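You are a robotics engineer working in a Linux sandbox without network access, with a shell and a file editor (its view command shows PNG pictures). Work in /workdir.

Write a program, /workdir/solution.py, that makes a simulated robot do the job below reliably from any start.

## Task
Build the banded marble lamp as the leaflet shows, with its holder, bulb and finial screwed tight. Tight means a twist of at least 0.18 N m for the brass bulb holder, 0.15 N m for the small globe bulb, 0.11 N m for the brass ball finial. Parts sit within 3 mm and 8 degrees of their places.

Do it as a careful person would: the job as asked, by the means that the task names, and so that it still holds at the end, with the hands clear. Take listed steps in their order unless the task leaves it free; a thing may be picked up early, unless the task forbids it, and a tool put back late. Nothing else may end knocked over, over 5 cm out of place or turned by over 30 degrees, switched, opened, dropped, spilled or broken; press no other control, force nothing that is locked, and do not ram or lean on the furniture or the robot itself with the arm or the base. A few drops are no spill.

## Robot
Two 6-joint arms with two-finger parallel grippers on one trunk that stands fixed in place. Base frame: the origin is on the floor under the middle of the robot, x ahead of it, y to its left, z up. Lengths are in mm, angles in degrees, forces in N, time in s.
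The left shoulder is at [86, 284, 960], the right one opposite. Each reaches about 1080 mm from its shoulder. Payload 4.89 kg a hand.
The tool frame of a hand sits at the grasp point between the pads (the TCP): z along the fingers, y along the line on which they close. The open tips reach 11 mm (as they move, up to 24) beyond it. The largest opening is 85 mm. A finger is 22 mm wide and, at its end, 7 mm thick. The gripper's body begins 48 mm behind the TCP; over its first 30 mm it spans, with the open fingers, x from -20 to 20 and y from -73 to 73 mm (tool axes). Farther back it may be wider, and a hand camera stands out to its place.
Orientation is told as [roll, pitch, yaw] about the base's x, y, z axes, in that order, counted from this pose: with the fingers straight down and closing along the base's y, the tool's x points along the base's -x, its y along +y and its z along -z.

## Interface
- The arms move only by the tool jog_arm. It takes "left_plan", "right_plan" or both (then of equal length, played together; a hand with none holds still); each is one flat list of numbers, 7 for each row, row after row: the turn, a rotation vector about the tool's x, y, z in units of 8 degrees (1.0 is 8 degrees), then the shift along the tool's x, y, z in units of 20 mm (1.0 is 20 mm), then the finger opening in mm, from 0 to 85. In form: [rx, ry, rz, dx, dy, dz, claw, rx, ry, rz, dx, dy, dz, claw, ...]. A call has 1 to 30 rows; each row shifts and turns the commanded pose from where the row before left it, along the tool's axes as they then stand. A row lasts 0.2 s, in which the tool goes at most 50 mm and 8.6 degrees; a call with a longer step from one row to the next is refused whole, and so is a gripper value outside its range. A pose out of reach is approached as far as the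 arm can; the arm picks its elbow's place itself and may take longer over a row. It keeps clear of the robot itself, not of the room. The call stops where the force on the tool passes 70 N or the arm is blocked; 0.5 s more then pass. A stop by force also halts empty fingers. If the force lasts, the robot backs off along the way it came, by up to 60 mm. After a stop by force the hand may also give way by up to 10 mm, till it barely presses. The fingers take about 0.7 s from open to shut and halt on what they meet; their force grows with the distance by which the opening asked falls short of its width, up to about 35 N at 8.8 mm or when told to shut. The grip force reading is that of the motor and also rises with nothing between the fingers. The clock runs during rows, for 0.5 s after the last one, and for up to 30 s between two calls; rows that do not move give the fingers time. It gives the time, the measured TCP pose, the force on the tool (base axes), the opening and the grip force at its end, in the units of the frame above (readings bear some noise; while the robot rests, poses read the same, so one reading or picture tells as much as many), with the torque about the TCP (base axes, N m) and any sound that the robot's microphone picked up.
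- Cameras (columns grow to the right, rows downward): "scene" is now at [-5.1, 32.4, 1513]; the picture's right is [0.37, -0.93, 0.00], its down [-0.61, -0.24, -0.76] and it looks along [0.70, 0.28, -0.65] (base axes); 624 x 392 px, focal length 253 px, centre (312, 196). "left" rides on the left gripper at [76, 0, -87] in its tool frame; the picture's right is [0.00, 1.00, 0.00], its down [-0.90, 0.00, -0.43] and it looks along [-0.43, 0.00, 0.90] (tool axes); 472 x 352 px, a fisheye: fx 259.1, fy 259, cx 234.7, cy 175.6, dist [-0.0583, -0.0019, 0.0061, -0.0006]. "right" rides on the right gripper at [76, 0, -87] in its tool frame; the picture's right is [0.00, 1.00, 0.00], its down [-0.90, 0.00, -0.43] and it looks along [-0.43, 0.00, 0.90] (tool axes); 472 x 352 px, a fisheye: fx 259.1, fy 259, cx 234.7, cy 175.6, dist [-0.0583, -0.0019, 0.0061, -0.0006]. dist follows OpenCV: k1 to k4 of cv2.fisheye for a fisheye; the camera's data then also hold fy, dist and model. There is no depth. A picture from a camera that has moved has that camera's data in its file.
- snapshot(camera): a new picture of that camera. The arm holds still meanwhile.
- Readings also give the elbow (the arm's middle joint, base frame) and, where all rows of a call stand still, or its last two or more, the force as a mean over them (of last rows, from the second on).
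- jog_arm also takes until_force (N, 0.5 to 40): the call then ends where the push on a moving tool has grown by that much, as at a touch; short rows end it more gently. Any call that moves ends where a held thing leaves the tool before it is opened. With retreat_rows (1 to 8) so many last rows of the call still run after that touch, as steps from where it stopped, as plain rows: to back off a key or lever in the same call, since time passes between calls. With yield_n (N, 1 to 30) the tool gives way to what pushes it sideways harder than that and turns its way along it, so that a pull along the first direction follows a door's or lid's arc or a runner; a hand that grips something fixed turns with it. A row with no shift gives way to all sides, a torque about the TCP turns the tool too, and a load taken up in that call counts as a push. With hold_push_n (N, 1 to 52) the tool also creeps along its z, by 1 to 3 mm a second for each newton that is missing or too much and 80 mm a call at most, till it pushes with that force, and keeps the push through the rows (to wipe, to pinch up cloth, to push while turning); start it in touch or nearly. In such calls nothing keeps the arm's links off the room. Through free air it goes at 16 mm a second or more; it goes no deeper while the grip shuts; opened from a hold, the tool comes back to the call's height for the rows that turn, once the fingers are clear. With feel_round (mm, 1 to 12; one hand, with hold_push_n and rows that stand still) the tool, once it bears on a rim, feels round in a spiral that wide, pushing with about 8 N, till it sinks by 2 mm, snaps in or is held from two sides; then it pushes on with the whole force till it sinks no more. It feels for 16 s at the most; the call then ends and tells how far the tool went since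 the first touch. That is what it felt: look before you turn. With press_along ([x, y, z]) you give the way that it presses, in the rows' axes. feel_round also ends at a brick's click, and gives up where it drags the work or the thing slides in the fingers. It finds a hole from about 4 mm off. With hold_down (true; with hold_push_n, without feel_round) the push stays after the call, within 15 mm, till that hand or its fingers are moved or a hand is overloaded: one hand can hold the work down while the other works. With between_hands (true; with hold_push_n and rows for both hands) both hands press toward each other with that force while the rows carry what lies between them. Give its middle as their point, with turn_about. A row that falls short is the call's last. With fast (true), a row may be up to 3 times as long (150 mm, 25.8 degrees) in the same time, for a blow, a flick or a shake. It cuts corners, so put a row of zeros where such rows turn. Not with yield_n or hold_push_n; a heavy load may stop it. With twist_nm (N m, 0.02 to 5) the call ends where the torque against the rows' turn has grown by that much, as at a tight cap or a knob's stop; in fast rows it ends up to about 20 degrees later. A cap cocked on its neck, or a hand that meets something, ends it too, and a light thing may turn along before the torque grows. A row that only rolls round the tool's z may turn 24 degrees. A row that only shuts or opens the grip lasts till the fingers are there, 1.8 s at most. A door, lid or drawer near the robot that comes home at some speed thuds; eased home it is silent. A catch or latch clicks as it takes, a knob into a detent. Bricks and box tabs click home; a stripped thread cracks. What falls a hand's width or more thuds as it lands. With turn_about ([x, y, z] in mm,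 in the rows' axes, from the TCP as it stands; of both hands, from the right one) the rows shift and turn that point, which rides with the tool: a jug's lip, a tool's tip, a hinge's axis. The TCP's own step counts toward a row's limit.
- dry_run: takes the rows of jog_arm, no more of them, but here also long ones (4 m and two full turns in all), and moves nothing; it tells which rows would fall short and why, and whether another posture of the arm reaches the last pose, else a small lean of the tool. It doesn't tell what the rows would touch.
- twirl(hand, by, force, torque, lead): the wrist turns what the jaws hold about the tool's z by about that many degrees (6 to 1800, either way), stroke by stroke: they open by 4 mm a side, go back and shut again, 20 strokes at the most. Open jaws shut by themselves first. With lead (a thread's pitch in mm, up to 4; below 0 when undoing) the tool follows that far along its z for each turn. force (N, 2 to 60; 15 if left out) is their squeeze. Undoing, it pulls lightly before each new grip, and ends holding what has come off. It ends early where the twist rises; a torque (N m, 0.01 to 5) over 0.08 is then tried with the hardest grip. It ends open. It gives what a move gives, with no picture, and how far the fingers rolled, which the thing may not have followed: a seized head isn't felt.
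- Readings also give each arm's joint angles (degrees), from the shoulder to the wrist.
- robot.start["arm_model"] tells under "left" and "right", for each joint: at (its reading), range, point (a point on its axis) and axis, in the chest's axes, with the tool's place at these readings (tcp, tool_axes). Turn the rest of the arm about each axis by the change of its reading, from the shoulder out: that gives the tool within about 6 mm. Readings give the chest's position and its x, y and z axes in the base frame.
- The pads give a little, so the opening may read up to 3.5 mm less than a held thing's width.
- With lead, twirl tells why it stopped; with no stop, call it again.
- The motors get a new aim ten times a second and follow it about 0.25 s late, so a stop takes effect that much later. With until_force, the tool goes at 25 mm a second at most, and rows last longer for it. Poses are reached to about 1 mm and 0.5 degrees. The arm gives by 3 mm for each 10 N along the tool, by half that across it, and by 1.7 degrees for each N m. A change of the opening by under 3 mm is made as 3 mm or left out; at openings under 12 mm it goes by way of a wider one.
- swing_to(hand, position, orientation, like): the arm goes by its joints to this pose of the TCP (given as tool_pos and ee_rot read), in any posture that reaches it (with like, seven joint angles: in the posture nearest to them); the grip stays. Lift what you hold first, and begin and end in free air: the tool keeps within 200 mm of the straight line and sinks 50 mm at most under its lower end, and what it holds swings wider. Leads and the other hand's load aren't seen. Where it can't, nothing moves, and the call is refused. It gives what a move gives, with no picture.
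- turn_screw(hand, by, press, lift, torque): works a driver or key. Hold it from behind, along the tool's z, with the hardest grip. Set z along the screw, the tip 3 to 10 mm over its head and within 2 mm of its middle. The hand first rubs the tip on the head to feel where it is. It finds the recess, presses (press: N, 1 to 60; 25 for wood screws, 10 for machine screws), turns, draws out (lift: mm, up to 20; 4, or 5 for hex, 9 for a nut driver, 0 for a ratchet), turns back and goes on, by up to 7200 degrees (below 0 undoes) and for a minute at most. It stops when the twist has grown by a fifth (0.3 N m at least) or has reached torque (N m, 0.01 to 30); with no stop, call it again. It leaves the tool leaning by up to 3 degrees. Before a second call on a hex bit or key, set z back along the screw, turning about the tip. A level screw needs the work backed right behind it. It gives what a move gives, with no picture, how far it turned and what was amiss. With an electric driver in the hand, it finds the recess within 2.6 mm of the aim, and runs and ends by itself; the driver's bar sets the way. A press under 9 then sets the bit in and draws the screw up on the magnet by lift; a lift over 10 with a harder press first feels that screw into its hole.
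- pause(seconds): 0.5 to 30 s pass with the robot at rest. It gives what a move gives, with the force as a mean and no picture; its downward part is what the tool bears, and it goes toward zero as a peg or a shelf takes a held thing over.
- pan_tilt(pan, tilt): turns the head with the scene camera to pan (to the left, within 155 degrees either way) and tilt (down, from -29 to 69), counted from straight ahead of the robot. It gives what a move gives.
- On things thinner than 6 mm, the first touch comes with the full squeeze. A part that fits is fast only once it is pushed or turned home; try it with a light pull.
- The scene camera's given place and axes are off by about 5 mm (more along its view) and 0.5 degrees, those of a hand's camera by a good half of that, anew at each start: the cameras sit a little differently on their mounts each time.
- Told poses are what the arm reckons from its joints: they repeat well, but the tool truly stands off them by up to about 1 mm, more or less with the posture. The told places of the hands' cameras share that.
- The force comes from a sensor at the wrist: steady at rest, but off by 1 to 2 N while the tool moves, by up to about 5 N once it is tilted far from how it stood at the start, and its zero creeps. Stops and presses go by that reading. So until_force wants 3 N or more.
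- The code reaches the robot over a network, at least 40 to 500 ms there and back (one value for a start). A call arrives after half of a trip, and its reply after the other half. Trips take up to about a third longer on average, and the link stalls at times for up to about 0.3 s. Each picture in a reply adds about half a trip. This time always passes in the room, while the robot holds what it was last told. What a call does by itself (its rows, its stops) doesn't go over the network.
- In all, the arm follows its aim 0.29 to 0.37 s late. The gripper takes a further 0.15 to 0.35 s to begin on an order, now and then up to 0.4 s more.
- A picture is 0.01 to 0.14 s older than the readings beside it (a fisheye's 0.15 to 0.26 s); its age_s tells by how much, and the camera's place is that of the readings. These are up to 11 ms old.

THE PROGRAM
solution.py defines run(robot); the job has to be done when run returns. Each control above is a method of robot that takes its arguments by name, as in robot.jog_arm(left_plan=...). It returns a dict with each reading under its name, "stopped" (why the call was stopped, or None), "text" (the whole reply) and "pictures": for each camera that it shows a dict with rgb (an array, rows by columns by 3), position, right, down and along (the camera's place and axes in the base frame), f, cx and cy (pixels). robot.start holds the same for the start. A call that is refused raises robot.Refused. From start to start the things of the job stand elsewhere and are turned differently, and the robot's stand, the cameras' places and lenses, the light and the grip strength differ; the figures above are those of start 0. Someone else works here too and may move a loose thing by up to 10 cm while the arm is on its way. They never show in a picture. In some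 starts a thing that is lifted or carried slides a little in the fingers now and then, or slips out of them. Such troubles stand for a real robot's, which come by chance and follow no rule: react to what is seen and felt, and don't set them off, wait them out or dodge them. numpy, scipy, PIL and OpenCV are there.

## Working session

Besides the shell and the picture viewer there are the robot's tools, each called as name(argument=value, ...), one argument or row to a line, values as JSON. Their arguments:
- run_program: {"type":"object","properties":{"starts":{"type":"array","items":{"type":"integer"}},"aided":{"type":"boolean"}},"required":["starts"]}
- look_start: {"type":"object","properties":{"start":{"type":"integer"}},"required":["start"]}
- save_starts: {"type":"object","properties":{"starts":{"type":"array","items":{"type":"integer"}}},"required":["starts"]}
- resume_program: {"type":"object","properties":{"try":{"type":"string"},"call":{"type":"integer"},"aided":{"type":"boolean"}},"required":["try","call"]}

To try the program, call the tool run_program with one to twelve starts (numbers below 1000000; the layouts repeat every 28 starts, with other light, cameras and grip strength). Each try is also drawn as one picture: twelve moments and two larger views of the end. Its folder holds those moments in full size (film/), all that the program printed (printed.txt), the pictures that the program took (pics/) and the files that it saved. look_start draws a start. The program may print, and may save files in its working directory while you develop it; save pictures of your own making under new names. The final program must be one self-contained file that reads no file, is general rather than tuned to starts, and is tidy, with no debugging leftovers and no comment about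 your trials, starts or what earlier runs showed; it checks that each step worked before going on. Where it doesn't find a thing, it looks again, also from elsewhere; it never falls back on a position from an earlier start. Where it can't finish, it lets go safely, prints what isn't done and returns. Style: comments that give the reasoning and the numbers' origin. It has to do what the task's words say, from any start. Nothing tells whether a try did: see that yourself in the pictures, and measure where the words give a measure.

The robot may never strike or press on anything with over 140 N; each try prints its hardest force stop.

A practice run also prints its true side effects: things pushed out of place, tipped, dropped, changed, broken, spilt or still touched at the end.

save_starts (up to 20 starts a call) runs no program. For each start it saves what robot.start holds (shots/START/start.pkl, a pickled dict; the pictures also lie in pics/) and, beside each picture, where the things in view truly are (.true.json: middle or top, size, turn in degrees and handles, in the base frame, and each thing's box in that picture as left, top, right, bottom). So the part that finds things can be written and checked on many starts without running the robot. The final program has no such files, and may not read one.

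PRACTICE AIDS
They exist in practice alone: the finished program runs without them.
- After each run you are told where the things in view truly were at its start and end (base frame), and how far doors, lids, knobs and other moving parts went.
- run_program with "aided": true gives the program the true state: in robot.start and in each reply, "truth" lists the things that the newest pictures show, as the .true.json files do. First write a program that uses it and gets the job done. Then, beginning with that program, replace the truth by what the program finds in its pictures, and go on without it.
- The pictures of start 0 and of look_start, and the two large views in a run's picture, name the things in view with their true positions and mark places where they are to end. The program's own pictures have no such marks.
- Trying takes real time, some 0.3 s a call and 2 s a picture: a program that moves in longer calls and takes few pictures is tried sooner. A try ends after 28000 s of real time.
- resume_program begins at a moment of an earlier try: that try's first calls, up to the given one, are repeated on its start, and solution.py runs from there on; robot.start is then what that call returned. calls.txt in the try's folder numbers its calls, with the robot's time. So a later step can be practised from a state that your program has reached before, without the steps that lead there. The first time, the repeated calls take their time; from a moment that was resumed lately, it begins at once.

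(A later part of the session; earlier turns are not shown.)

View /tmp/m.png

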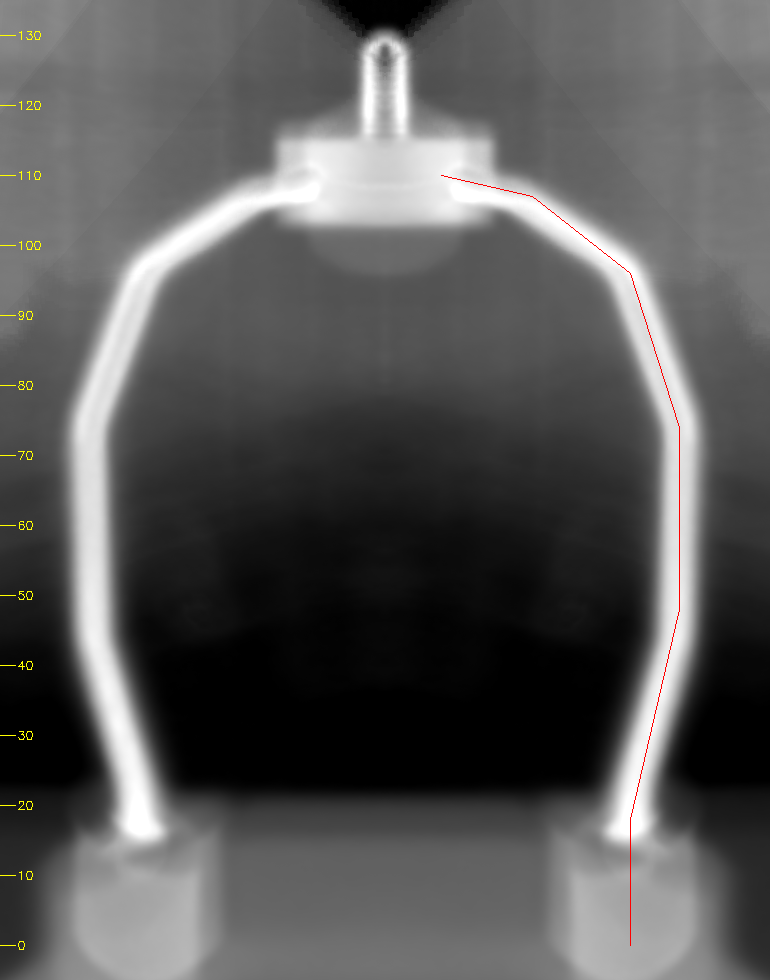

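```bash
cd /workdir; ls; wc -l src/*
```

```text
__pycache__
dev
pics
runs
shots
solution.py
src
start0
tl.py
   253 src/10_geom.py
    80 src/20_parts.py
   315 src/30_cam.py
   331 src/40_find.py
   240 src/50_reach.py
   114 src/60_arm.py
   376 src/70_plan.py
   277 src/80_shop.py
   460 src/90_job.py
  2446 total
```

```bash
cd /workdir; cat src/90_job*
```

```text
# ======================================================================================
# Building the lamp
# ======================================================================================

SCREWED = ('holder', 'bulb', 'finial')
PATIENCE, MOST_MOVES = 8, 40  # setbacks and moves spent on one step before the robot gives up


def upright(thing):
    return thing.T[2, 2] > 0.9


def reaches(side, point, reserve=0):
    """Whether the hand gets to a point while pointing straight down."""
    return joints(side, pose(point, hand_down()), -reserve) is not None


def hosts(side, step, base, others, reserve):
    """Whether this arm can fit the step's part to a foot at base."""
    planner = Planner(others, None, step, base, reserve=reserve)
    return any(planner.fitting(side, grip) for grip in grips(Thing(step.kind, base)) if grip.lean in step.leans[:2])


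def foreseen(step, site, others):
    """The things as they will be at a later step, when the parts before it have left the bench for the lamp."""
    before = STEPS[:STEPS.index(step)]
    staying = [thing for thing in others if thing.kind != 'foot' and all(thing.kind != done.kind for done in before)]
    return staying + [site] + [Thing(done.kind, goal) for done in before
                               for goal in done.goals(site.T)[:2 if done.kind == 'saddle' else 1]]


def gap_to(site, thing):
    if np.linalg.norm(thing.middle - site.middle) > thing.shape.radius + 170:
        return np.inf
    return site.shape.distance(place(inverse(site.T) @ thing.T, thing.shape.skin)).min()


def in_the_way(site, others, gap=16.0):
    return [thing for thing in others if thing.kind not in FIXED + ('harp',) and gap_to(site, thing) < gap]


def sites(bench, foot, others):
    """Poses for the foot, those first that leave room around it and take the fewest extra moves."""
    fixed = [thing for thing in others if thing.kind in FIXED]
    room = room_map(bench, fixed)
    fetchers = {thing: {side for side in SIDES if reaches(side, thing.middle + HOVER * UP)} or set(SIDES) for thing in others}
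    options = []
    for T in [foot.T] + [pose((x, y, TABLE)) for x in range(670, 860, 12) for y in range(-300, 350, 12)]:
        site, space = Thing('foot', T), room[cell_on_grid(T[:3, 3])]
        if space < 64 or any(gap_to(site, thing) < 8 for thing in fixed):
            continue
        # What lies on its side has to be picked up and stood upright in any case.
        moves = sum(0.1 if thing.kind in SCREWED else 1 for thing in in_the_way(site, others)) + (T is not foot.T)
        # The foot never ends exactly where it is put: 12 degrees of the elbow leave 18 mm of reach for that.
        for reserve, risk in ((12, 0), (4, 1)):
            # An upright hand is 365 mm up for the finial, and for the parts up to the bulb never above 280 mm.
            high, low = ({side for side in SIDES if reaches(side, T[:3, 3] + height * UP, reserve)} for height in (365, 280))
            fitters = {step.kind: high if step.kind in ('harp', 'shade', 'finial') else low for step in STEPS}
            handed_over = sum(thing.kind in fitters and not fetchers[thing] & fitters[thing.kind] for thing in others)
            if high:
                cost = moves + risk + handed_over - 0.5 * (len(high) + len(low)) - min(space, 130) / 25
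                options.append((cost, site, fitters, reserve))
    for _, site, fitters, reserve in sorted(options, key=lambda option: option[0]):
        staying = but(others, *in_the_way(site, others)) + [site]
        # The harp stands nowhere but in its stand, so one grip has to take it from there to the lamp.
        planner = Planner(foreseen(HARP, site, but(staying, *of_kind(staying, 'harp'))), None, HARP, site.T, reserve=reserve)
        if (all(planner.direct(harp) for harp in of_kind(others, 'harp') if upright(harp))
                and all(hosts(side, step, site.T, staying, reserve / 2) for step in STEPS for side in fitters[step.kind])):
            yield site


class Fitter(Workshop):
    def __init__(self, robot):
        super().__init__(robot)
        self.site = None  # the foot, as it is to stand or stands

    def partner(self, step):
        """What this step's part goes onto, and the frame from which its heights count."""
        if step in STEPS:
            return self.lamp, self.base()
        stand = self.loose('stand')
        if not stand:
            raise Trouble('the stand is not to be seen')
        return stand, stand[0].T @ pose(STOWING[step.kind][1] * X)

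    def planner(self, part, step=None, without=(), away=()):
        others, away = but(self.things, part, *without), list(away)
        if self.site is not None:
            away.append((self.site.middle, 190))  # the shade's radius and the hand's
        if step in STEPS[len(self.lamp):]:
            return Planner(others, self.bench, step, self.site.T, away, self.shunned, foreseen(step, self.site, others))
        return Planner(others, self.bench, step, step and self.partner(step)[1], away, self.shunned)

    # ---- single moves, each of which checks that it worked

    def pick(self, arm, part, grip):
        arm.opening = grip.opening
        self.go(arm, hover_over(part.T @ grip.G))
        view = arm.look()
        self.confirm([part], [view])
        for thing in self.vanished(view, [part]):
            raise Trouble(f'the {thing.kind} has been moved', thing)
        T = part.T @ grip.G
        self.shunned.append(T)  # till the part is up
        if arm.feel(between(T, hover_over(T), 20)[0]) > 3 or arm.feel(T) > 1.5:
            raise Trouble(f'the fingers met something at the {part.kind}', part)
        off = (inverse(T) @ arm.tool)[:3, 3] * [1, 0, 1]  # closing centres the part between the pads
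        if part.kind in SCREWED and self.lamp and in_line(part, self.lamp[0], 5):  # left from an earlier attempt
            self.unscrew(arm, STEPS[len(self.lamp) - 1])
        arm.fingers(0)
        if arm.empty or not grip.width - 4.5 < arm.width < grip.width + 3.5:
            raise Trouble(f'the fingers shut to {arm.width} mm on the {part.kind}', part)
        arm.held, arm.in_hand, arm.source = part, inverse(grip.shut.G @ pose(off)), part.T
        # The foot weighs 9 N and no other part over 3 N: a harder pull would lift what the part is caught on.
        if arm.feel(shifted(arm.tool, 22 * UP), force=25 if part.kind == 'foot' else 9) > 3:
            arm.feel(T)
            self.release(arm)
            raise Trouble(f'the {part.kind} is caught', part)
        self.shunned.pop()
        arm.follow([shifted(arm.tool, (HOVER - 22) * UP)], step=15)

    def release(self, arm):
        arm.held = None
        arm.fingers(opening_for(arm.width))

    def put(self, arm, T):
        """Set the held part down on the bench."""
        part, as_picked = arm.held, T @ inverse(arm.in_hand)

        def early():
            # One picture tells little of depth, so the fingertips and the grip as it was taken have to agree with it.
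            return min((part.T - T)[2, 3], (arm.tool - as_picked)[2, 3], bench_gap(arm.tool, arm.width) + 2) > 6

        self.go(arm, hover_over(as_picked))
        self.see_held(arm, arm.look())
        tool = T @ inverse(arm.in_hand)
        if arm.feel(shifted(tool, 10 * UP), step=15) < 3:
            arm.feel(shifted(tool, -15 * UP), step=4)
        # An early touch means that the part has slid down in the fingers, or that something is under it.
        if early() and self.see_held(arm, arm.look()) > FIRM and early():
            self.shunned.append(tool)
            raise Trouble(f'the {part.kind} did not meet the bench where it should')
        self.release(arm)
        part.T, part.level, part.fallen = T, True, False
        arm.follow([hover_over(arm.tool)], step=15, rest=2)
        self.confirm([part], [arm.look()])

    def push(self, arm, part, first, last):
        """Slide a part along the bench with the shut fingers. Where it ends has to be seen."""
        arm.opening = 0
        self.go(arm, backed(first))
        self.confirm([part], [arm.look()])
        self.shunned.append(first)
        if arm.feel(first) < 3:
            arm.feel(last, force=8)
        arm.feel(backed(shifted(arm.tool, 4 * unit((first - last)[:3, 3]))), force=12)
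        raise Trouble(f'the {part.kind} had to be pushed into the open', part)

    def mate(self, arm, step, goal):
        """Lower the held part onto its partner till it is home; returns the pose of its seat."""
        part, on_base = arm.held, inverse(self.partner(step)[1]) @ goal

        def tool_at(height):
            T = shifted(self.partner(step)[1] @ on_base, (height - step.seat) * UP)
            tool = T @ inverse(arm.in_hand)
            # Twirling turns about the tool's z, so that has to be plumb.
            return turned(tool, align(tool[:3, 2], -UP), T[:3, 3]) if step.thread else tool

        def height():
            return part.T[2, 3] - TABLE

        def sink():
            arm.feel(shifted(arm.tool, (step.rests - 7 - height()) * UP))
            if step.on_rod and step.home < height() < SHOULDER - 10:  # it only rubs
                arm.feel(shifted(arm.tool, (step.rests - 7 - height()) * UP))
            elif not step.on_rod and step.home < height() < step.home + 6:  # it may have slid in the fingers
                self.see_held(arm, arm.look())
            return height() < step.home

        def tap_round():
            for way in circle(5)[[0, 2, 4, 1, 3]]:
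                arm.follow([shifted(arm.tool, 4 * UP), shifted(tool_at(height() + 4), step.taps * way)], step=15)
                if sink():
                    return

        search = tap_round if step.taps else arm.feel_round
        for _ in range(3):
            self.go(arm, step.stand_off(tool_at(step.seat), step.halts[0]))
            for halt in step.halts:
                if halt < step.halts[0] and arm.feel(tool_at(halt), step=15) > 3:
                    raise Trouble(f'the {part.kind} met something on its way down')
                # Part and partner in one picture: what is left of the camera's errors shifts both alike.
                view = arm.look()
                if self.see_held(arm, view) < FIRM:
                    raise Trouble(f'the {part.kind} has shifted in the fingers')
                self.confirm(self.partner(step)[0], [view])
                arm.follow([tool_at(halt)], step=15)
            if step.thread and angle(arm.in_hand[:3, 2], -UP) > 4:
                raise Trouble(f'the {part.kind} sits askew in the fingers')
            for over in (8, 4):  # each short move ends nearer its aim than a long one does
                arm.follow([tool_at(step.meets + over)], step=15)
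            stuck_at = np.inf
            while not sink():
                if height() > stuck_at - 2:
                    break
                stuck_at = height()
                search()
            else:
                if height() < step.rests - 5:
                    raise Trouble(f'the {part.kind} met nothing', *self.partner(step)[0][:1])
                return self.partner(step)[1] @ on_base
            arm.feel(shifted(arm.tool, (step.halts[0] - height()) * UP), force=12)
        raise Trouble(f'the {part.kind} does not go on')

    def screw(self, arm, step):
        """Twirl the part till it is tight. The turns that this takes show whether it ran down its thread."""
        part, thread, rolled, torque = arm.held, step.thread, 0, step.thread.asked
        slid = arm.in_hand[2, 3] - (PINCH[part.kind][0] + fingertip(arm.width) - 10)
        if slid > 4:  # it would screw itself out of the fingers, so they take it lower down
            self.release(arm)
            arm.feel(shifted(arm.tool, -slid * UP))
        arm.held = None
        for _ in range(8):
            more, stopped = arm.twirl(np.clip(step.turns + 540 - rolled, 90, 1800), torque, thread.pitch)
            rolled += more
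            if arm.empty:
                raise Trouble(f'the {part.kind} has got out of the fingers', part)
            if stopped and 'torque asked for' in stopped:
                if rolled > 0.6 * step.turns:
                    return
                break
            if stopped:  # the fingers slip before the twist is reached: a smaller margin has to do
                torque = max(0.85 * torque, 1.3 * thread.needed)
            elif rolled > step.turns + 700:
                break
        self.unscrew(arm, step)
        arm.fingers(0)
        arm.held = part
        raise Trouble(f'the {part.kind} does not run on its thread', part)

    def unscrew(self, arm, step):
        """Undo the part between the open fingers; twirl ends holding it once it has come off."""
        rolled = 0
        while rolled < step.turns + 720 and arm.width > PINCH[step.kind][1] + 3:
            rolled += max(arm.twirl(-900, 1.5 * step.thread.asked, step.thread.pitch)[0], 300)

    def attach(self, arm, step, goal):
        part = arm.held
        self.shunned.append(step.stand_off(goal @ inverse(arm.in_hand), step.halts[0]))  # till the part is home
        seat = self.mate(arm, step, goal)
        self.shunned.pop()
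        if step.thread:
            self.screw(arm, step)
            seat = self.base() @ pose(step.seat * UP)
        else:
            self.release(arm)
        part.T, part.level = seat, True
        if step in STEPS:
            self.lamp.append(part)
            self.shunned.clear()  # the next part starts with every pose open to it
        arm.follow([backed(arm.tool)], step=15, rest=2)
        view = arm.look()
        self.confirm(self.lamp if step in STEPS else self.partner(step)[0] + [part], [view])
        if step.on_rod and SHOULDER - step.seat < 10:  # too little between seat and shoulder to go by feel alone
            self.things.remove(part)
            self.lost.append(self.lamp.pop())
            self.adopt(step, self.find_on_lamp(step, [view]), FAINT)

    # ---- setting up

    def set_up_foot(self):
        """Make the next move toward standing the foot where both arms can work on it."""
        if not self.loose('foot'):
            raise Trouble('the foot is not to be seen')
        foot = self.loose('foot')[0]
        others = but(self.things, foot)
        for site in itertools.islice(sites(self.bench, foot, others), 30):
            self.site = site
            for thing in others:
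                thing.ready = False
            if self.prepare() or any(self.shift_aside(thing) for thing in in_the_way(site, others)):
                return
            if not in_the_way(site, others, 8) and (site.T is foot.T or self.move_foot(foot, site, others)):
                self.lamp, self.site = [foot], foot
                return
        raise Trouble('there is no place to build the lamp')

    def move_foot(self, foot, site, others):
        """Carry the foot by its rod, under which its weight hangs plumb."""
        ways = []
        for cost, side, grip in self.planner(foot).picks(foot, range(-2, 5)):
            for yaw in SQUARE if can_grip(side, foot, grip, others) else ():
                there = Thing('foot', site.T @ pose(R=turn(UP, yaw)))
                if can_grip(side, there, grip, others):
                    ways.append((cost + strain(joints(side, there.T @ grip.G)) + abs(grip.lean - 1) / 4
                                 + angle(there.T[:3, 0], foot.T[:3, 0]) / 180, side, grip, there.T))
        if ways:
            _, side, grip, T = min(ways, key=lambda way: way[0])
            self.pick(self.arms[side], foot, grip)
            self.put(self.arms[side], T)
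        return bool(ways)

    # ---- fitting the parts

    def begin(self, step, part, regrips):
        """Carry out the first move of a plan with so many regrips, if there is such a plan."""
        plan = lifts_off(part, but(self.things, part)) and self.planner(part, step).plan(part, regrips)
        if plan:
            side, grip, T = plan[0]
            self.pick(self.arms[side], part, grip)
            if regrips:
                self.put(self.arms[side], T)
            else:
                self.attach(self.arms[side], step, T)
        return bool(plan)

    def prepare(self):
        """Regrip early what will need it: a leaning or far-reaching arm needs room that the lamp will take."""
        for step in STEPS[len(self.lamp):]:
            for part in self.loose(step.kind):
                stow = part.kind in STOWING and not upright(part)
                part.ready = part.ready or not stow and bool(self.planner(part, step).direct(part))
                if not part.ready:
                    self.inspect(part)
                    if any(self.begin(STOWING[part.kind][0], part, regrips - 1) if stow else self.begin(step, part, regrips)
                           for regrips in (1, 2)):
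                        return True
        return False

    def advance(self, step):
        """Make the next move toward fitting this step's part."""
        parts = self.loose(step.kind)
        if not parts:
            raise Trouble(f'no {step.kind} is to be seen')
        for part in parts:
            self.inspect(part)
        if step.kind in STOWING and not upright(parts[0]):
            step = STOWING[step.kind][0]
        if not any(self.begin(step, part, regrips) for regrips in range(3) for part in parts):
            self.make_room(step, max(parts, key=lambda part: load_gap(part, but(self.things, part))))

    def make_room(self, step, part):
        """Move a loose neighbour that keeps the hand from a part, or else get the part itself into the open."""
        def is_key(other):
            planner = self.planner(part, step, [other])
            return lifts_off(part, planner.others) and (planner.plan(part, 0) or planner.plan(part, 1))

        near = [other for other in but(self.loose(), part) if other.kind not in FIXED + ('harp',)
                and np.linalg.norm(other.middle - part.middle) < 130 + other.shape.radius]
        near.sort(key=lambda other: -overlap(part, other))
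        for thing in itertools.chain(filter(is_key, near), [part], (other for other in near if overlap(part, other) > -30)):
            if self.shift_aside(thing, [(part.middle, 170)]):
                return
        stowed = on_peg(part) or part.kind in STOWING and upright(part)  # a push would take the board along
        for side, first, last in () if stowed else self.planner(part).pushes(part):
            self.push(self.arms[side], part, first, last)
        raise Trouble(f'no grip on the {step.kind} is free', part)

    def shift_aside(self, thing, away=()):
        """Put a thing elsewhere, upright if that can be had in one move."""
        if not lifts_off(thing, but(self.things, thing)):
            return False
        self.inspect(thing)
        if thing.kind == 'bulb' and not upright(thing) and self.begin(STOWING['bulb'][0], thing, 0):
            return True
        planner = self.planner(thing, away=[(thing.middle, 100), *away])
        picks = planner.usable_picks(thing)
        for side, grip, there in planner.placings(thing.kind, picks, ways_up(thing), planner.spots(thing)):
            self.pick(self.arms[side], thing, grip)
            self.put(self.arms[side], there.T)
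            return True
        return False

    # ---- when something goes wrong

    def rise(self, arm):
        """Straight up, the way it came down, till the hand and its load are clear of everything."""
        others = but(self.things, arm.held)
        for lift in range(0, 200, 15):
            T = shifted(arm.tool, lift * UP)
            if joints(arm.side, shifted(T, 15 * UP), SLACK) is None:
                break
            load = 30 if arm.held is None else load_gap(Thing(arm.held.kind, T @ arm.in_hand), others)
            if bench_gap(T, arm.width) > 45 and min(load, hand_gap(T, arm.width, others)) > 8:
                break
        if lift:
            arm.feel(T, force=25)

    def set_down(self, arm):
        """Leave what the hand holds where it can be picked up again."""
        part, grip = arm.held, Grip(inverse(arm.in_hand), 0, arm.width)
        planner, picks = self.planner(part), [(0, arm.side, grip)]
        for _, _, there in planner.placings(part.kind, picks, ways_up(Thing(part.kind, arm.source)), planner.spots(part)):
            return self.put(arm, there.T)
        if part.kind in STOWING and not any(stand.doubted for stand in self.loose('stand')):
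            step = STOWING[part.kind][0]
            fitting = self.planner(part, step).fitting(arm.side, grip)
            if fitting:
                return self.attach(arm, step, fitting[1])
        # Else it goes down just as it hangs, till it or the fingertips touch.
        sunk = max(0, 1 + part.clearance - bench_gap(arm.tool, grip.opening))
        picks = [(0, arm.side, Grip(inverse(part.T) @ shifted(arm.tool, sunk * UP), 0, arm.width))]
        for _, _, there in planner.placings(part.kind, picks, [part.T[2, :3]], planner.spots(part)):
            return self.put(arm, there.T)
        raise Trouble(f'there is no place for the {part.kind}')

    def clear_hands(self):
        for arm in self.arms.values():
            if arm.held is not None and arm.empty:
                self.things.remove(arm.held)
                self.lost.append(arm.held)
                arm.held.fallen, arm.held = True, None
            if arm.held is None and arm.opening == 0:
                self.release(arm)
            self.rise(arm)
            if arm.held is not None:
                self.set_down(arm)

    def next_move(self):
        if not self.lamp:
            self.set_up_foot()
        elif not self.prepare():
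            self.advance(STEPS[len(self.lamp) - 1])

    def build(self):
        moves, setbacks, unsure = collections.Counter(), collections.Counter(), True
        while len(self.lamp) <= len(STEPS) and moves[len(self.lamp)] < MOST_MOVES and setbacks[len(self.lamp)] < PATIENCE:
            moves[len(self.lamp)] += 1
            try:
                if unsure:
                    self.clear_hands()
                    self.survey()
                    unsure = False
                else:
                    self.next_move()
            except Trouble as trouble:
                print(f'{trouble}; looking again')
                setbacks[len(self.lamp)] += 1
                unsure = True
        self.finish()

    def retire(self, arm):
        if arm.held is not None:  # no better place was found: it is lowered onto whatever is under it
            arm.feel(shifted(arm.tool, (TABLE - arm.tool[2, 3]) * UP))
            self.release(arm)
            self.rise(arm)
        self.park(arm)

    def finish(self):
        for action in [self.clear_hands] + [functools.partial(self.retire, arm) for arm in self.arms.values()]:
            try:
                action()
            except Trouble as trouble:
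                print(trouble)
        undone = [step.kind for step in STEPS[max(len(self.lamp) - 1, 0):]]
        print('not fitted: ' + ', '.join(undone) if undone else 'the lamp is built, and holder, bulb and finial are tight')


def run(robot):
    Fitter(robot).build()
```

```bash
cd /workdir; cat src/80_shop*; cat src/20_parts*
```

```text
# ======================================================================================
# What the robot knows of the bench, and how it looks at it
# ======================================================================================

# x, y, pitch and yaw of the hand for the overview. Every place within reach is seen from at
# least three sides, and 300 mm over the bench the hand clears all that stands on it at first.
OVERVIEW = {
    'left': [(700, 660, 0, 0), (800, 620, -10, -70), (870, 420, -8, 0), (700, 400, 0, 0), (790, 300, -5, 90),
             (820, 170, -10, -10), (680, 150, 0, 0)],
    'right': [(680, 60, 0, 0), (830, -30, -18, 15), (790, -60, -12, -80), (680, -200, 0, 0), (860, -230, -8, 0),
              (790, -280, 0, 80)],
}
CLOSE_REACHES = (8, 5, 3, 2, 1.2)  # px: a close picture shows the survey's 2 to 3 mm of error larger
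PRESENT = 0.3  # close up, a thing in its place scores 0.4 to 0.85, and an empty place under 0.2
FAINT = 0.2  # marble on marble, or brass in glare, shows no more than this
FIRM = 0.45  # a part that is held as supposed scores over 0.55
LEANING = (8, 8, 0.7, 1.5, 1.5, 8)  # one picture tells little of height and tilt, so these stay near what is known
# On the lamp the saddle can turn a little about the rod, and the harp rocks in its sleeves.
PLAY = {'saddle': (0.05, 0.05, 0.02, 0.02, 0.02, 3), 'harp': (0.2, 0.2, 0.02, 1.5, 0.2, 0.2)}


def viewpoints(point, distance, things, count):
    """Poses from which a hand camera sees a point from different sides."""
    options = []
    for side, yaw, lean, farther in itertools.product(SIDES, range(0, 360, 30), (0, 20, 40), (0, 70)):
        outward = unit((point - shoulder(side)) * [1, 1, 0])
        R = turn(cross(outward, UP), lean) @ hand_down(yaw)
        T = pose(point - R @ place(CAMERA, (distance + farther) * UP), R)
        q, sight = joints(side, T), R @ CAMERA[:3, 2]
        if q is not None and sight[2] < -0.6:  # the camera keeps farther off only where tall things leave no room
            options.append((strain(q) + lean / 40 + q[0] / 40 + farther / 7, side, T, sight))
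    chosen = []
    while options and len(chosen) < count:
        # A second picture is worth most from a new direction, and quickest with the same arm.
        options.sort(key=lambda o: o[0] + sum(max(0, 55 - angle(o[3], c[3])) / 12 + (o[1] != c[1]) for c in chosen))
        _, side, T, _ = option = options.pop(0)
        eye = place(T, CAMERA[:3, 3])
        hidden = any(solid.hides(place(inverse(thing.T), [point]), place(inverse(thing.T), eye), 3.0)[0]
                     for thing in things if np.linalg.norm(thing.middle - point) > 25 for solid in thing.shape.solids)
        # The fingers may open as the hand arrives and shut as it leaves, so nothing may stand between them.
        if not hidden and bench_gap(T, 85) > 55 and all(free(side, T, opening, things, 15) for opening in (85, 45, 0)):
            chosen.append(option)
    return [(side, T) for _, side, T, _ in chosen]


def grooves(holder, view):
    """The ripple in brightness along the holder's upper half less that along its lower half."""
    eye = place(inverse(holder.T), view.T[:3, 3])
    heights = np.arange(5, 35.1, 0.25)
    skin = np.array([15 * heading(bearing(eye) + a) + heights[:, None] * UP for a in range(-50, 51, 10)])
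    profile = view.sample(view.rgb.astype(np.float32), view.project(place(holder.T, skin))).mean(-1)
    # The grooves are 3 mm apart, which is 12 samples: the difference of two blurs passes that.
    ripple = abs(cv2.GaussianBlur(profile, (9, 1), 1.5) - cv2.GaussianBlur(profile, (31, 1), 6))
    return ripple[:, (heights > 22) & (heights < 33)].mean() - ripple[:, (heights > 7) & (heights < 18)].mean()


class Workshop:
    def __init__(self, robot):
        self.link = Link(robot)
        self.arms = {side: Arm(self.link, side) for side in SIDES}
        self.things = []  # all that is known to be on the bench or in a hand
        self.lamp = []  # the foot and the parts fitted to it, in order
        self.bench = None
        self.shunned = []  # poses of the tool at which something went wrong
        self.lost = []  # things that are not where they were, in their last known poses
        self.fruitless = 0  # surveys in a row that left something unfound

    def loose(self, kind=None):
        return [thing for thing in but(self.things, *self.lamp) if kind in (None, thing.kind)]

    def base(self):
        """The frame of the part last fitted, at the height of the foot's underside."""
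        return self.lamp[-1].T @ pose(-([0] + [step.seat for step in STEPS])[len(self.lamp) - 1] * UP)

    def travel(self, arm, T):
        load = None if arm.held is None else (arm.held.kind, arm.in_hand)
        way = route(arm.side, arm.tool, T, arm.opening if load is None else arm.width + 4, but(self.things, arm.held),
                    self.arms[OTHER[arm.side]].spine, load)
        self.shunned.append(T)  # till the arm is there
        if way is None:
            raise Trouble(f'the {arm.side} arm finds no free way')
        arm.follow(way, rest=2)
        self.shunned.pop()

    def park(self, arm):
        if np.linalg.norm(arm.tool[:3, 3] - PARK[arm.side][:3, 3]) > 20:
            self.travel(arm, PARK[arm.side])

    def go(self, arm, T):
        self.park(self.arms[OTHER[arm.side]])
        self.travel(arm, T)

    def views_from(self, poses):
        """Pictures from those of the poses that can be got to."""
        views = []
        for side, T in poses:
            arm = self.arms[side]
            try:
                self.go(arm, T)
            except Trouble:
                continue
            if arm.opening < 85:  # wide open, the fingers hide the least
                arm.fingers(85)
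            views.append(arm.look())
        return views

    def overview(self):
        poses = []
        for side in SIDES:
            for x, y, pitch, yaw in OVERVIEW[side]:
                heights = (pose((x, y, TABLE + z), hand_down(yaw, pitch)) for z in (300, 330, 360))
                poses += [(side, T) for T in heights if free(side, T, 85, self.things, 25)][:1]
        return self.views_from(poses)

    def survey(self):
        """Look the whole bench over: keep what is where it was, and search for the rest."""
        views, first = self.overview(), self.bench is None
        if first:
            calibrate([], views, (5, 4, 2))
        ground = Ground(views)
        if first:
            self.bench = ground.bench
        if len(self.lamp) == 1:  # a bare foot is set up anew, wherever it now stands
            self.lamp = []
        kept = [thing for thing in self.loose() if not thing.doubted and self.still_there(thing, views)]
        self.lost += but(self.loose(), *kept)
        self.things = self.lamp + kept
        if self.lamp:
            self.find_lamp(ground)
        take_stock(ground, self.things, [thing.kind for thing in self.lost if thing.fallen])
        if first:
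            calibrate([thing for thing in self.things if thing.kind != 'leaflet'], views, (2, 1.5))
        for kind in missing(self.things):
            self.hunt(kind, ground)
        self.lost = [thing for thing in self.lost if thing.kind in missing(self.things)]
        self.fruitless = self.fruitless + 1 if missing(self.things) else 0

    def still_there(self, thing, views):
        """What no picture shows is taken to be where it was."""
        before, score = thing.T, settle(thing, views, self.things)
        if score is None or score <= TRUSTED:
            thing.T = before
        return score is None or score > TRUSTED

    def hunt(self, kind, ground):
        """Look closely where a missing thing was last seen, and where the bench shows something unknown."""
        last = of_kind(self.lost, kind)[-1:]
        origin = last[0].middle if last else np.r_[GRID_LOW + CELL * np.array(GRID_SIZE) / 2, TABLE]
        # A part that falls comes to rest within about 100 mm, unless it rolls.
        places = [(np.linalg.norm((at - origin)[:2]), at, 10) for at in ground.patches(self.things)]
        places += [(130, origin, 100)] * len(last)
        leads, count = [], len(self.things)
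        for _, at, within in sorted(places, key=lambda entry: entry[0])[:3 + self.fruitless]:
            # Among so many poses a wrong one may score 0.5, so a weak lead waits for a look of its own.
            leads += self.search(kind, ground, at, within, 0.55)
            if len(self.things) > count:
                return
        due = STEPS[len(self.lamp) - 1]
        on_lamp = self.find_on_lamp(due, best_views(self.lamp[-1], ground.views, 1)) if self.lamp and kind == due.kind else None
        if on_lamp and self.adopt(due, on_lamp, TRUSTED):
            return
        lead = max(leads, key=lambda guess: guess.score or 0, default=None)
        if lead and (lead.score or 0) > PRESENT:
            self.search(kind, ground, lead.middle, 10, TRUSTED)
        if len(self.things) == count and on_lamp and last and in_line(last[0], self.lamp[0], 20):
            self.adopt(due, on_lamp, FAINT)

    def search(self, kind, ground, at, within, bar):
        """Take close pictures of a place and try the thing there any way up; returns what was tried."""
        at = np.r_[at[:2], TABLE + 15]
        close = self.views_from(viewpoints(at, 140 + 1.5 * SHAPES[kind].radius, self.things, min(3 + self.fruitless, 6)))
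        ground = Ground(ground.views + close)
        guesses = fallen_guesses(ground, self.things, kind, at, within) if kind not in FIXED else []
        guesses += usual_guesses(ground, self.things, [kind])
        for guess in guesses:
            guess.fallen = True
        accept(guesses, ground.views, self.things, bar)
        return guesses

    def find_on_lamp(self, step, views):
        """A part that was let go over the lamp is in its seat, or is held up on a thread or on the rod's shoulder."""
        base = self.base()
        point = place(base, (step.rests + 10) * UP)
        views = views + self.views_from(viewpoints(point, 150 + SHAPES[step.kind].radius, self.things, 2))
        seated = [Thing(step.kind, shifted(goal, (step.rests - step.seat) * UP)) for goal in step.goals(base)[:2]]
        held_up = [Thing(step.kind, base @ pose(SHOULDER * UP, turn(UP, yaw))) for yaw in range(0, 180, 10) if step.on_rod]
        fit(self.lamp, views, self.things + seated[:1], RESTING, CLOSE_REACHES)
        for trial in seated + held_up:
            trial.score = fit([trial], views, self.things, (0.7, 0.7, 0.3, 0.3, 0.3, 3), CLOSE_REACHES[1:]) or 0
        return max(seated + held_up, key=lambda trial: trial.score)

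    def adopt(self, step, part, bar):
        """Take a part as being on the lamp if it scores enough, and as fitted if it needs nothing more."""
        if part.score > bar:
            part.inspected = True
            self.things.append(part)
            if not step.thread and not (step.on_rod and part.T[2, 3] - TABLE > (step.seat + SHOULDER) / 2):
                self.lamp.append(part)
        return part.score > bar

    def find_lamp(self, ground):
        """The lamp, as far as it is built, is where it was or else where the bench shows a foot."""
        foot = self.lamp[0]
        on_foot = [inverse(foot.T) @ part.T for part in self.lamp]
        guesses = ground.guesses('foot', USUAL_RESTS['foot'], ground.covered(self.loose()), 3)
        places = [foot.T] + [max((guess.T @ pose(R=turn(UP, yaw)) for yaw in SQUARE), key=lambda T: T[:3, 0] @ foot.T[:3, 0])
                             for guess in guesses]
        trials = [[Thing(part.kind, T @ local) for part, local in zip(self.lamp, on_foot)] for T in places]
        best = max(trials, key=lambda trial: fit(trial, best_views(trial[0], ground.views), trial + self.loose()) or 0)
        for part, found in zip(self.lamp, best):
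            part.T = found.T

    def confirm(self, group, views):
        """Correct the place of things that stand together from close pictures, which must show them."""
        before = [thing.T for thing in group]
        if group[0].kind == 'harp':
            self.rock(group[0], views)
        fit(group, views, self.things, RESTING if group[0].level else LEANING, CLOSE_REACHES)
        score = merit(group[0], views, self.things) if len(group) == 1 else support(group, views, self.things)
        if (score or 0) < PRESENT:
            for thing, T in zip(group, before):
                thing.T = T
            raise Trouble(f'the {group[0].kind} is not seen where it was', group[0])
        for i, thing in enumerate(group):
            if i and thing.kind in PLAY:
                fit(group[i:], views, self.things, PLAY[thing.kind], CLOSE_REACHES[1:], thing.T)

    def rock(self, harp, views):
        """In the stand's wide sockets the harp may have flopped farther than a fit follows thin wire."""
        trials = [Thing('harp', harp.T @ pose(R=turn(X, lean))) for lean in (0, -2, 2, -4, 4)]
        harp.T = max(trials, key=lambda t: fit([t], views, but(self.things, harp), PLAY['harp'], CLOSE_REACHES[1:], t.T) or 0).T

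    def vanished(self, view, but_for):
        """Loose things that this picture should show well, and does not."""
        near = [thing for thing in but(self.loose(), *but_for) if thing.kind != 'leaflet' and best_views(thing, [view])
                and np.linalg.norm(thing.middle - view.T[:3, 3]) < 300 + thing.shape.radius]
        shares = [(thing, support([thing], [view], self.things)) for thing in near]
        return [thing for thing, share in shares if share is not None and share < 0.15]

    def inspect(self, thing):
        """Two close pictures settle a part's tilt, and which end of the holder is which."""
        if thing.inspected or thing.level and thing.kind != 'holder':
            return
        views = self.views_from(viewpoints(thing.middle, 175, self.things, 2))
        if not thing.level:
            fit([thing], views, self.things, FREE, CLOSE_REACHES)
            if thing.kind in BALLS:
                turn_stem(thing, views, self.things)
            if thing.clearance < 2:  # within the fit's error of the bench, so on it
                thing.T = shifted(thing.T, -thing.clearance * UP)
        self.confirm([thing], views)
        if thing.kind == 'holder' and sum(grooves(thing, view) for view in views) < 0:
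            thing.T = thing.T @ pose(2 * thing.shape.middle, turn(X, 180))
        thing.inspected = True

    def see_held(self, arm, view):
        """Find how the part lies between the pads. They leave it free to slide along them and to pivot."""
        frame = view.tool @ pose((fingertip(arm.width) - 10) * UP)
        spread = (3, 0.4, 3, 0.3, 1.5, 0.3)
        if arm.held.kind in BALLS:
            # A ball can also swivel, but that shows only from the side: from above it hides its stem.
            swivel = 3 if angle(view.T[:3, 2], -arm.held.T[:3, 2]) > 45 else 0.15
            spread = spread[:3] + (swivel,) * 3
        elif arm.width < 25 and arm.held.kind != 'foot':  # held by a small round hub or sleeve, or by a thin wall
            spread = spread[:3] + (1.5,) * 3
        # A part that slides goes down, mostly along the camera's line of sight, where a fit alone would not follow it.
        part, others, down = arm.held, but(self.things, arm.held), unit(view.tool[2, 1] * view.tool[:3, 1] - UP)
        most = place(part.T, part.shape.corners)[:, 2].max() - frame[2, 3] + 14
        trials = [Thing(part.kind, shifted(part.T, slide * down)) for slide in np.arange(0, max(most, 1), 4)]
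        for trial in trials:
            slid = trial is not trials[0]  # then it may have gone sideways too
            trial.score = (fit([trial], [view], others, spread, (14, 10) * slid + CLOSE_REACHES, frame) or 0) - 0.04 * slid
        best = max(trials, key=lambda trial: trial.score)
        if best.score > PRESENT:
            part.T, arm.in_hand = best.T, inverse(view.tool) @ best.T
        return best.score

# ======================================================================================
# The kit. Sizes are measured on the parts; each frame has z up as the part is fitted
# and its origin in the middle of its underside.
# ======================================================================================

HOLE = 13.0  # the square hole in the blocks, bands and saddle
SLAB, SHOULDER, ROD_TOP = 26.0, 148.5, 163.0  # the foot: top of its slab, square rod, threaded tip
SLEEVE_X, SADDLE_PLATE, SLEEVE_TOP = 34.7, 6.0, 23.5
HARP_WIRE = [(35, 0), (35, 18), (42, 48), (42, 74), (35, 96), (21, 107), (8, 110)]
HARP_HUB, HARP_TOP = (103.0, 115.0), 130.0
SHADE_RADIUS, SHADE_HEIGHT, WASHER = 75.0, 108.0, (99.0, 102.0)
BOARD, PEG_SEAT = 8.0, 18.0
RIB = 0.8  # the holder's ribs stand out of its body by this
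GLOBE, KNOB = 49.5, 26.5  # centres of the bulb's globe and the finial's ball
BALLS = {'bulb': GLOBE, 'finial': KNOB}
CUP_X, SOCKET_X, STAND_SEAT = -60.0, 45.0, 12.0  # on the stand


def make_shapes():
    saddle = Shape(3).block((81.4, 32), (81.4, 32), 0, SADDLE_PLATE, hole=HOLE)
    harp = Shape(3).cylinder(11, *HARP_HUB).cylinder(3, HARP_HUB[1], HARP_TOP, ends=(1,))
    stand = Shape(5).block((190, 60), (190, 60), 0, STAND_SEAT).cylinder(13.5, STAND_SEAT, 30, (CUP_X, 0), ends=(1,))
    for side in (-1, 1):
        saddle.cylinder(6, SADDLE_PLATE, SLEEVE_TOP, (side * SLEEVE_X, 0), ends=(1,))
        harp.wire([(side * x, 0, z) for x, z in HARP_WIRE], 2.0)
        stand.cylinder(7, STAND_SEAT, 30, (SOCKET_X + side * HARP_WIRE[0][0], 0), ends=(1,))
    shade = Shape(6).cylinder(SHADE_RADIUS, 0, SHADE_HEIGHT, wall=1.5).cylinder(13, *WASHER, ends=(1,))
    for k in range(3):
        shade.wire([r * heading(120 * k) + 100.5 * UP for r in (14, 72)], 1.5)
    # The leaflet is an A3 card that leans back by 25 degrees on a prop; its face looks along -x.
    leaflet, face = Shape(12), np.array([(125, -210, 269), (0, -210, 0), (0, 210, 0), (125, 210, 269)], float)
    for a, b in zip(face, face[1:]):
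        leaflet.crease(a, b, unit([-269, 0, 125]), unit([-269, 0, 125]))
    leaflet.solid(np.vstack([face, face[1:3] + 200 * X]), np.vstack([line(face[i - 1], face[i], 15) for i in range(4)]))
    foot = Shape(4).block((110, 110), (110, 110), 0, SLAB).block((12, 12), (12, 12), SLAB, SHOULDER)
    bulb = Shape(2.5).cylinder(3.5, 0, 3.5, ends=(-1,), top_radius=6.5).cylinder(6.7, 3.5, 18, ends=(-1,))
    bulb.cylinder(7.5, 18, 26, ends=(), top_radius=10.5)
    shapes = {
        'foot': foot.cylinder(5, SHOULDER, ROD_TOP, ends=(1,)),
        'short block': Shape(3).block((56, 56), (40, 40), 0, 32, hole=HOLE),
        'band': Shape(3).block((42.2, 42.2), (42.2, 42.2), 0, 6, hole=HOLE),
        'thin block': Shape(3).block((40, 40), (40, 40), 0, 12, hole=HOLE),
        'tall block': Shape(3).block((40, 40), (52, 52), 0, 44, hole=HOLE),
        'saddle': saddle,
        'holder': Shape(2.5).cylinder(14.2, 0, 40),
        'bulb': bulb.cylinder(10.5, 26, 35, ends=(), top_radius=18).ball(22.4, GLOBE),
        'finial': Shape(2).cylinder(10, 0, 12).ball(13.3, KNOB),
        'harp': harp,
        'shade': shade,
        'leaflet': leaflet,
        'peg board': Shape(8).block((330, 60), (330, 60), 0, BOARD),
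        'stand': stand.ring(7.3, 30, 1, (CUP_X, 0), rim=False),
    }
    return {name: shape.done(name in ('harp', 'shade')) for name, shape in shapes.items()}


SHAPES = make_shapes()


class Thing:
    def __init__(self, kind, T, level=True):
        self.kind, self.shape, self.T = kind, SHAPES[kind], T
        self.level = level  # it lies flat on a known height, so only x, y and yaw are open
        self.score, self.inspected, self.doubted = 0.0, False, False
        self.fallen = False  # it may lie any way up
        self.ready = False  # it lies where one grip will take it to its place on the lamp

    @property
    def T(self):
        return self._T

    @T.setter
    def T(self, T):
        self._T, self.middle = T, place(T, self.shape.middle)

    @property
    def clearance(self):
        """The height of its lowest corner over the bench."""
        return (self.shape.corners @ self.T[2, :3]).min() + self.T[2, 3] - TABLE
```

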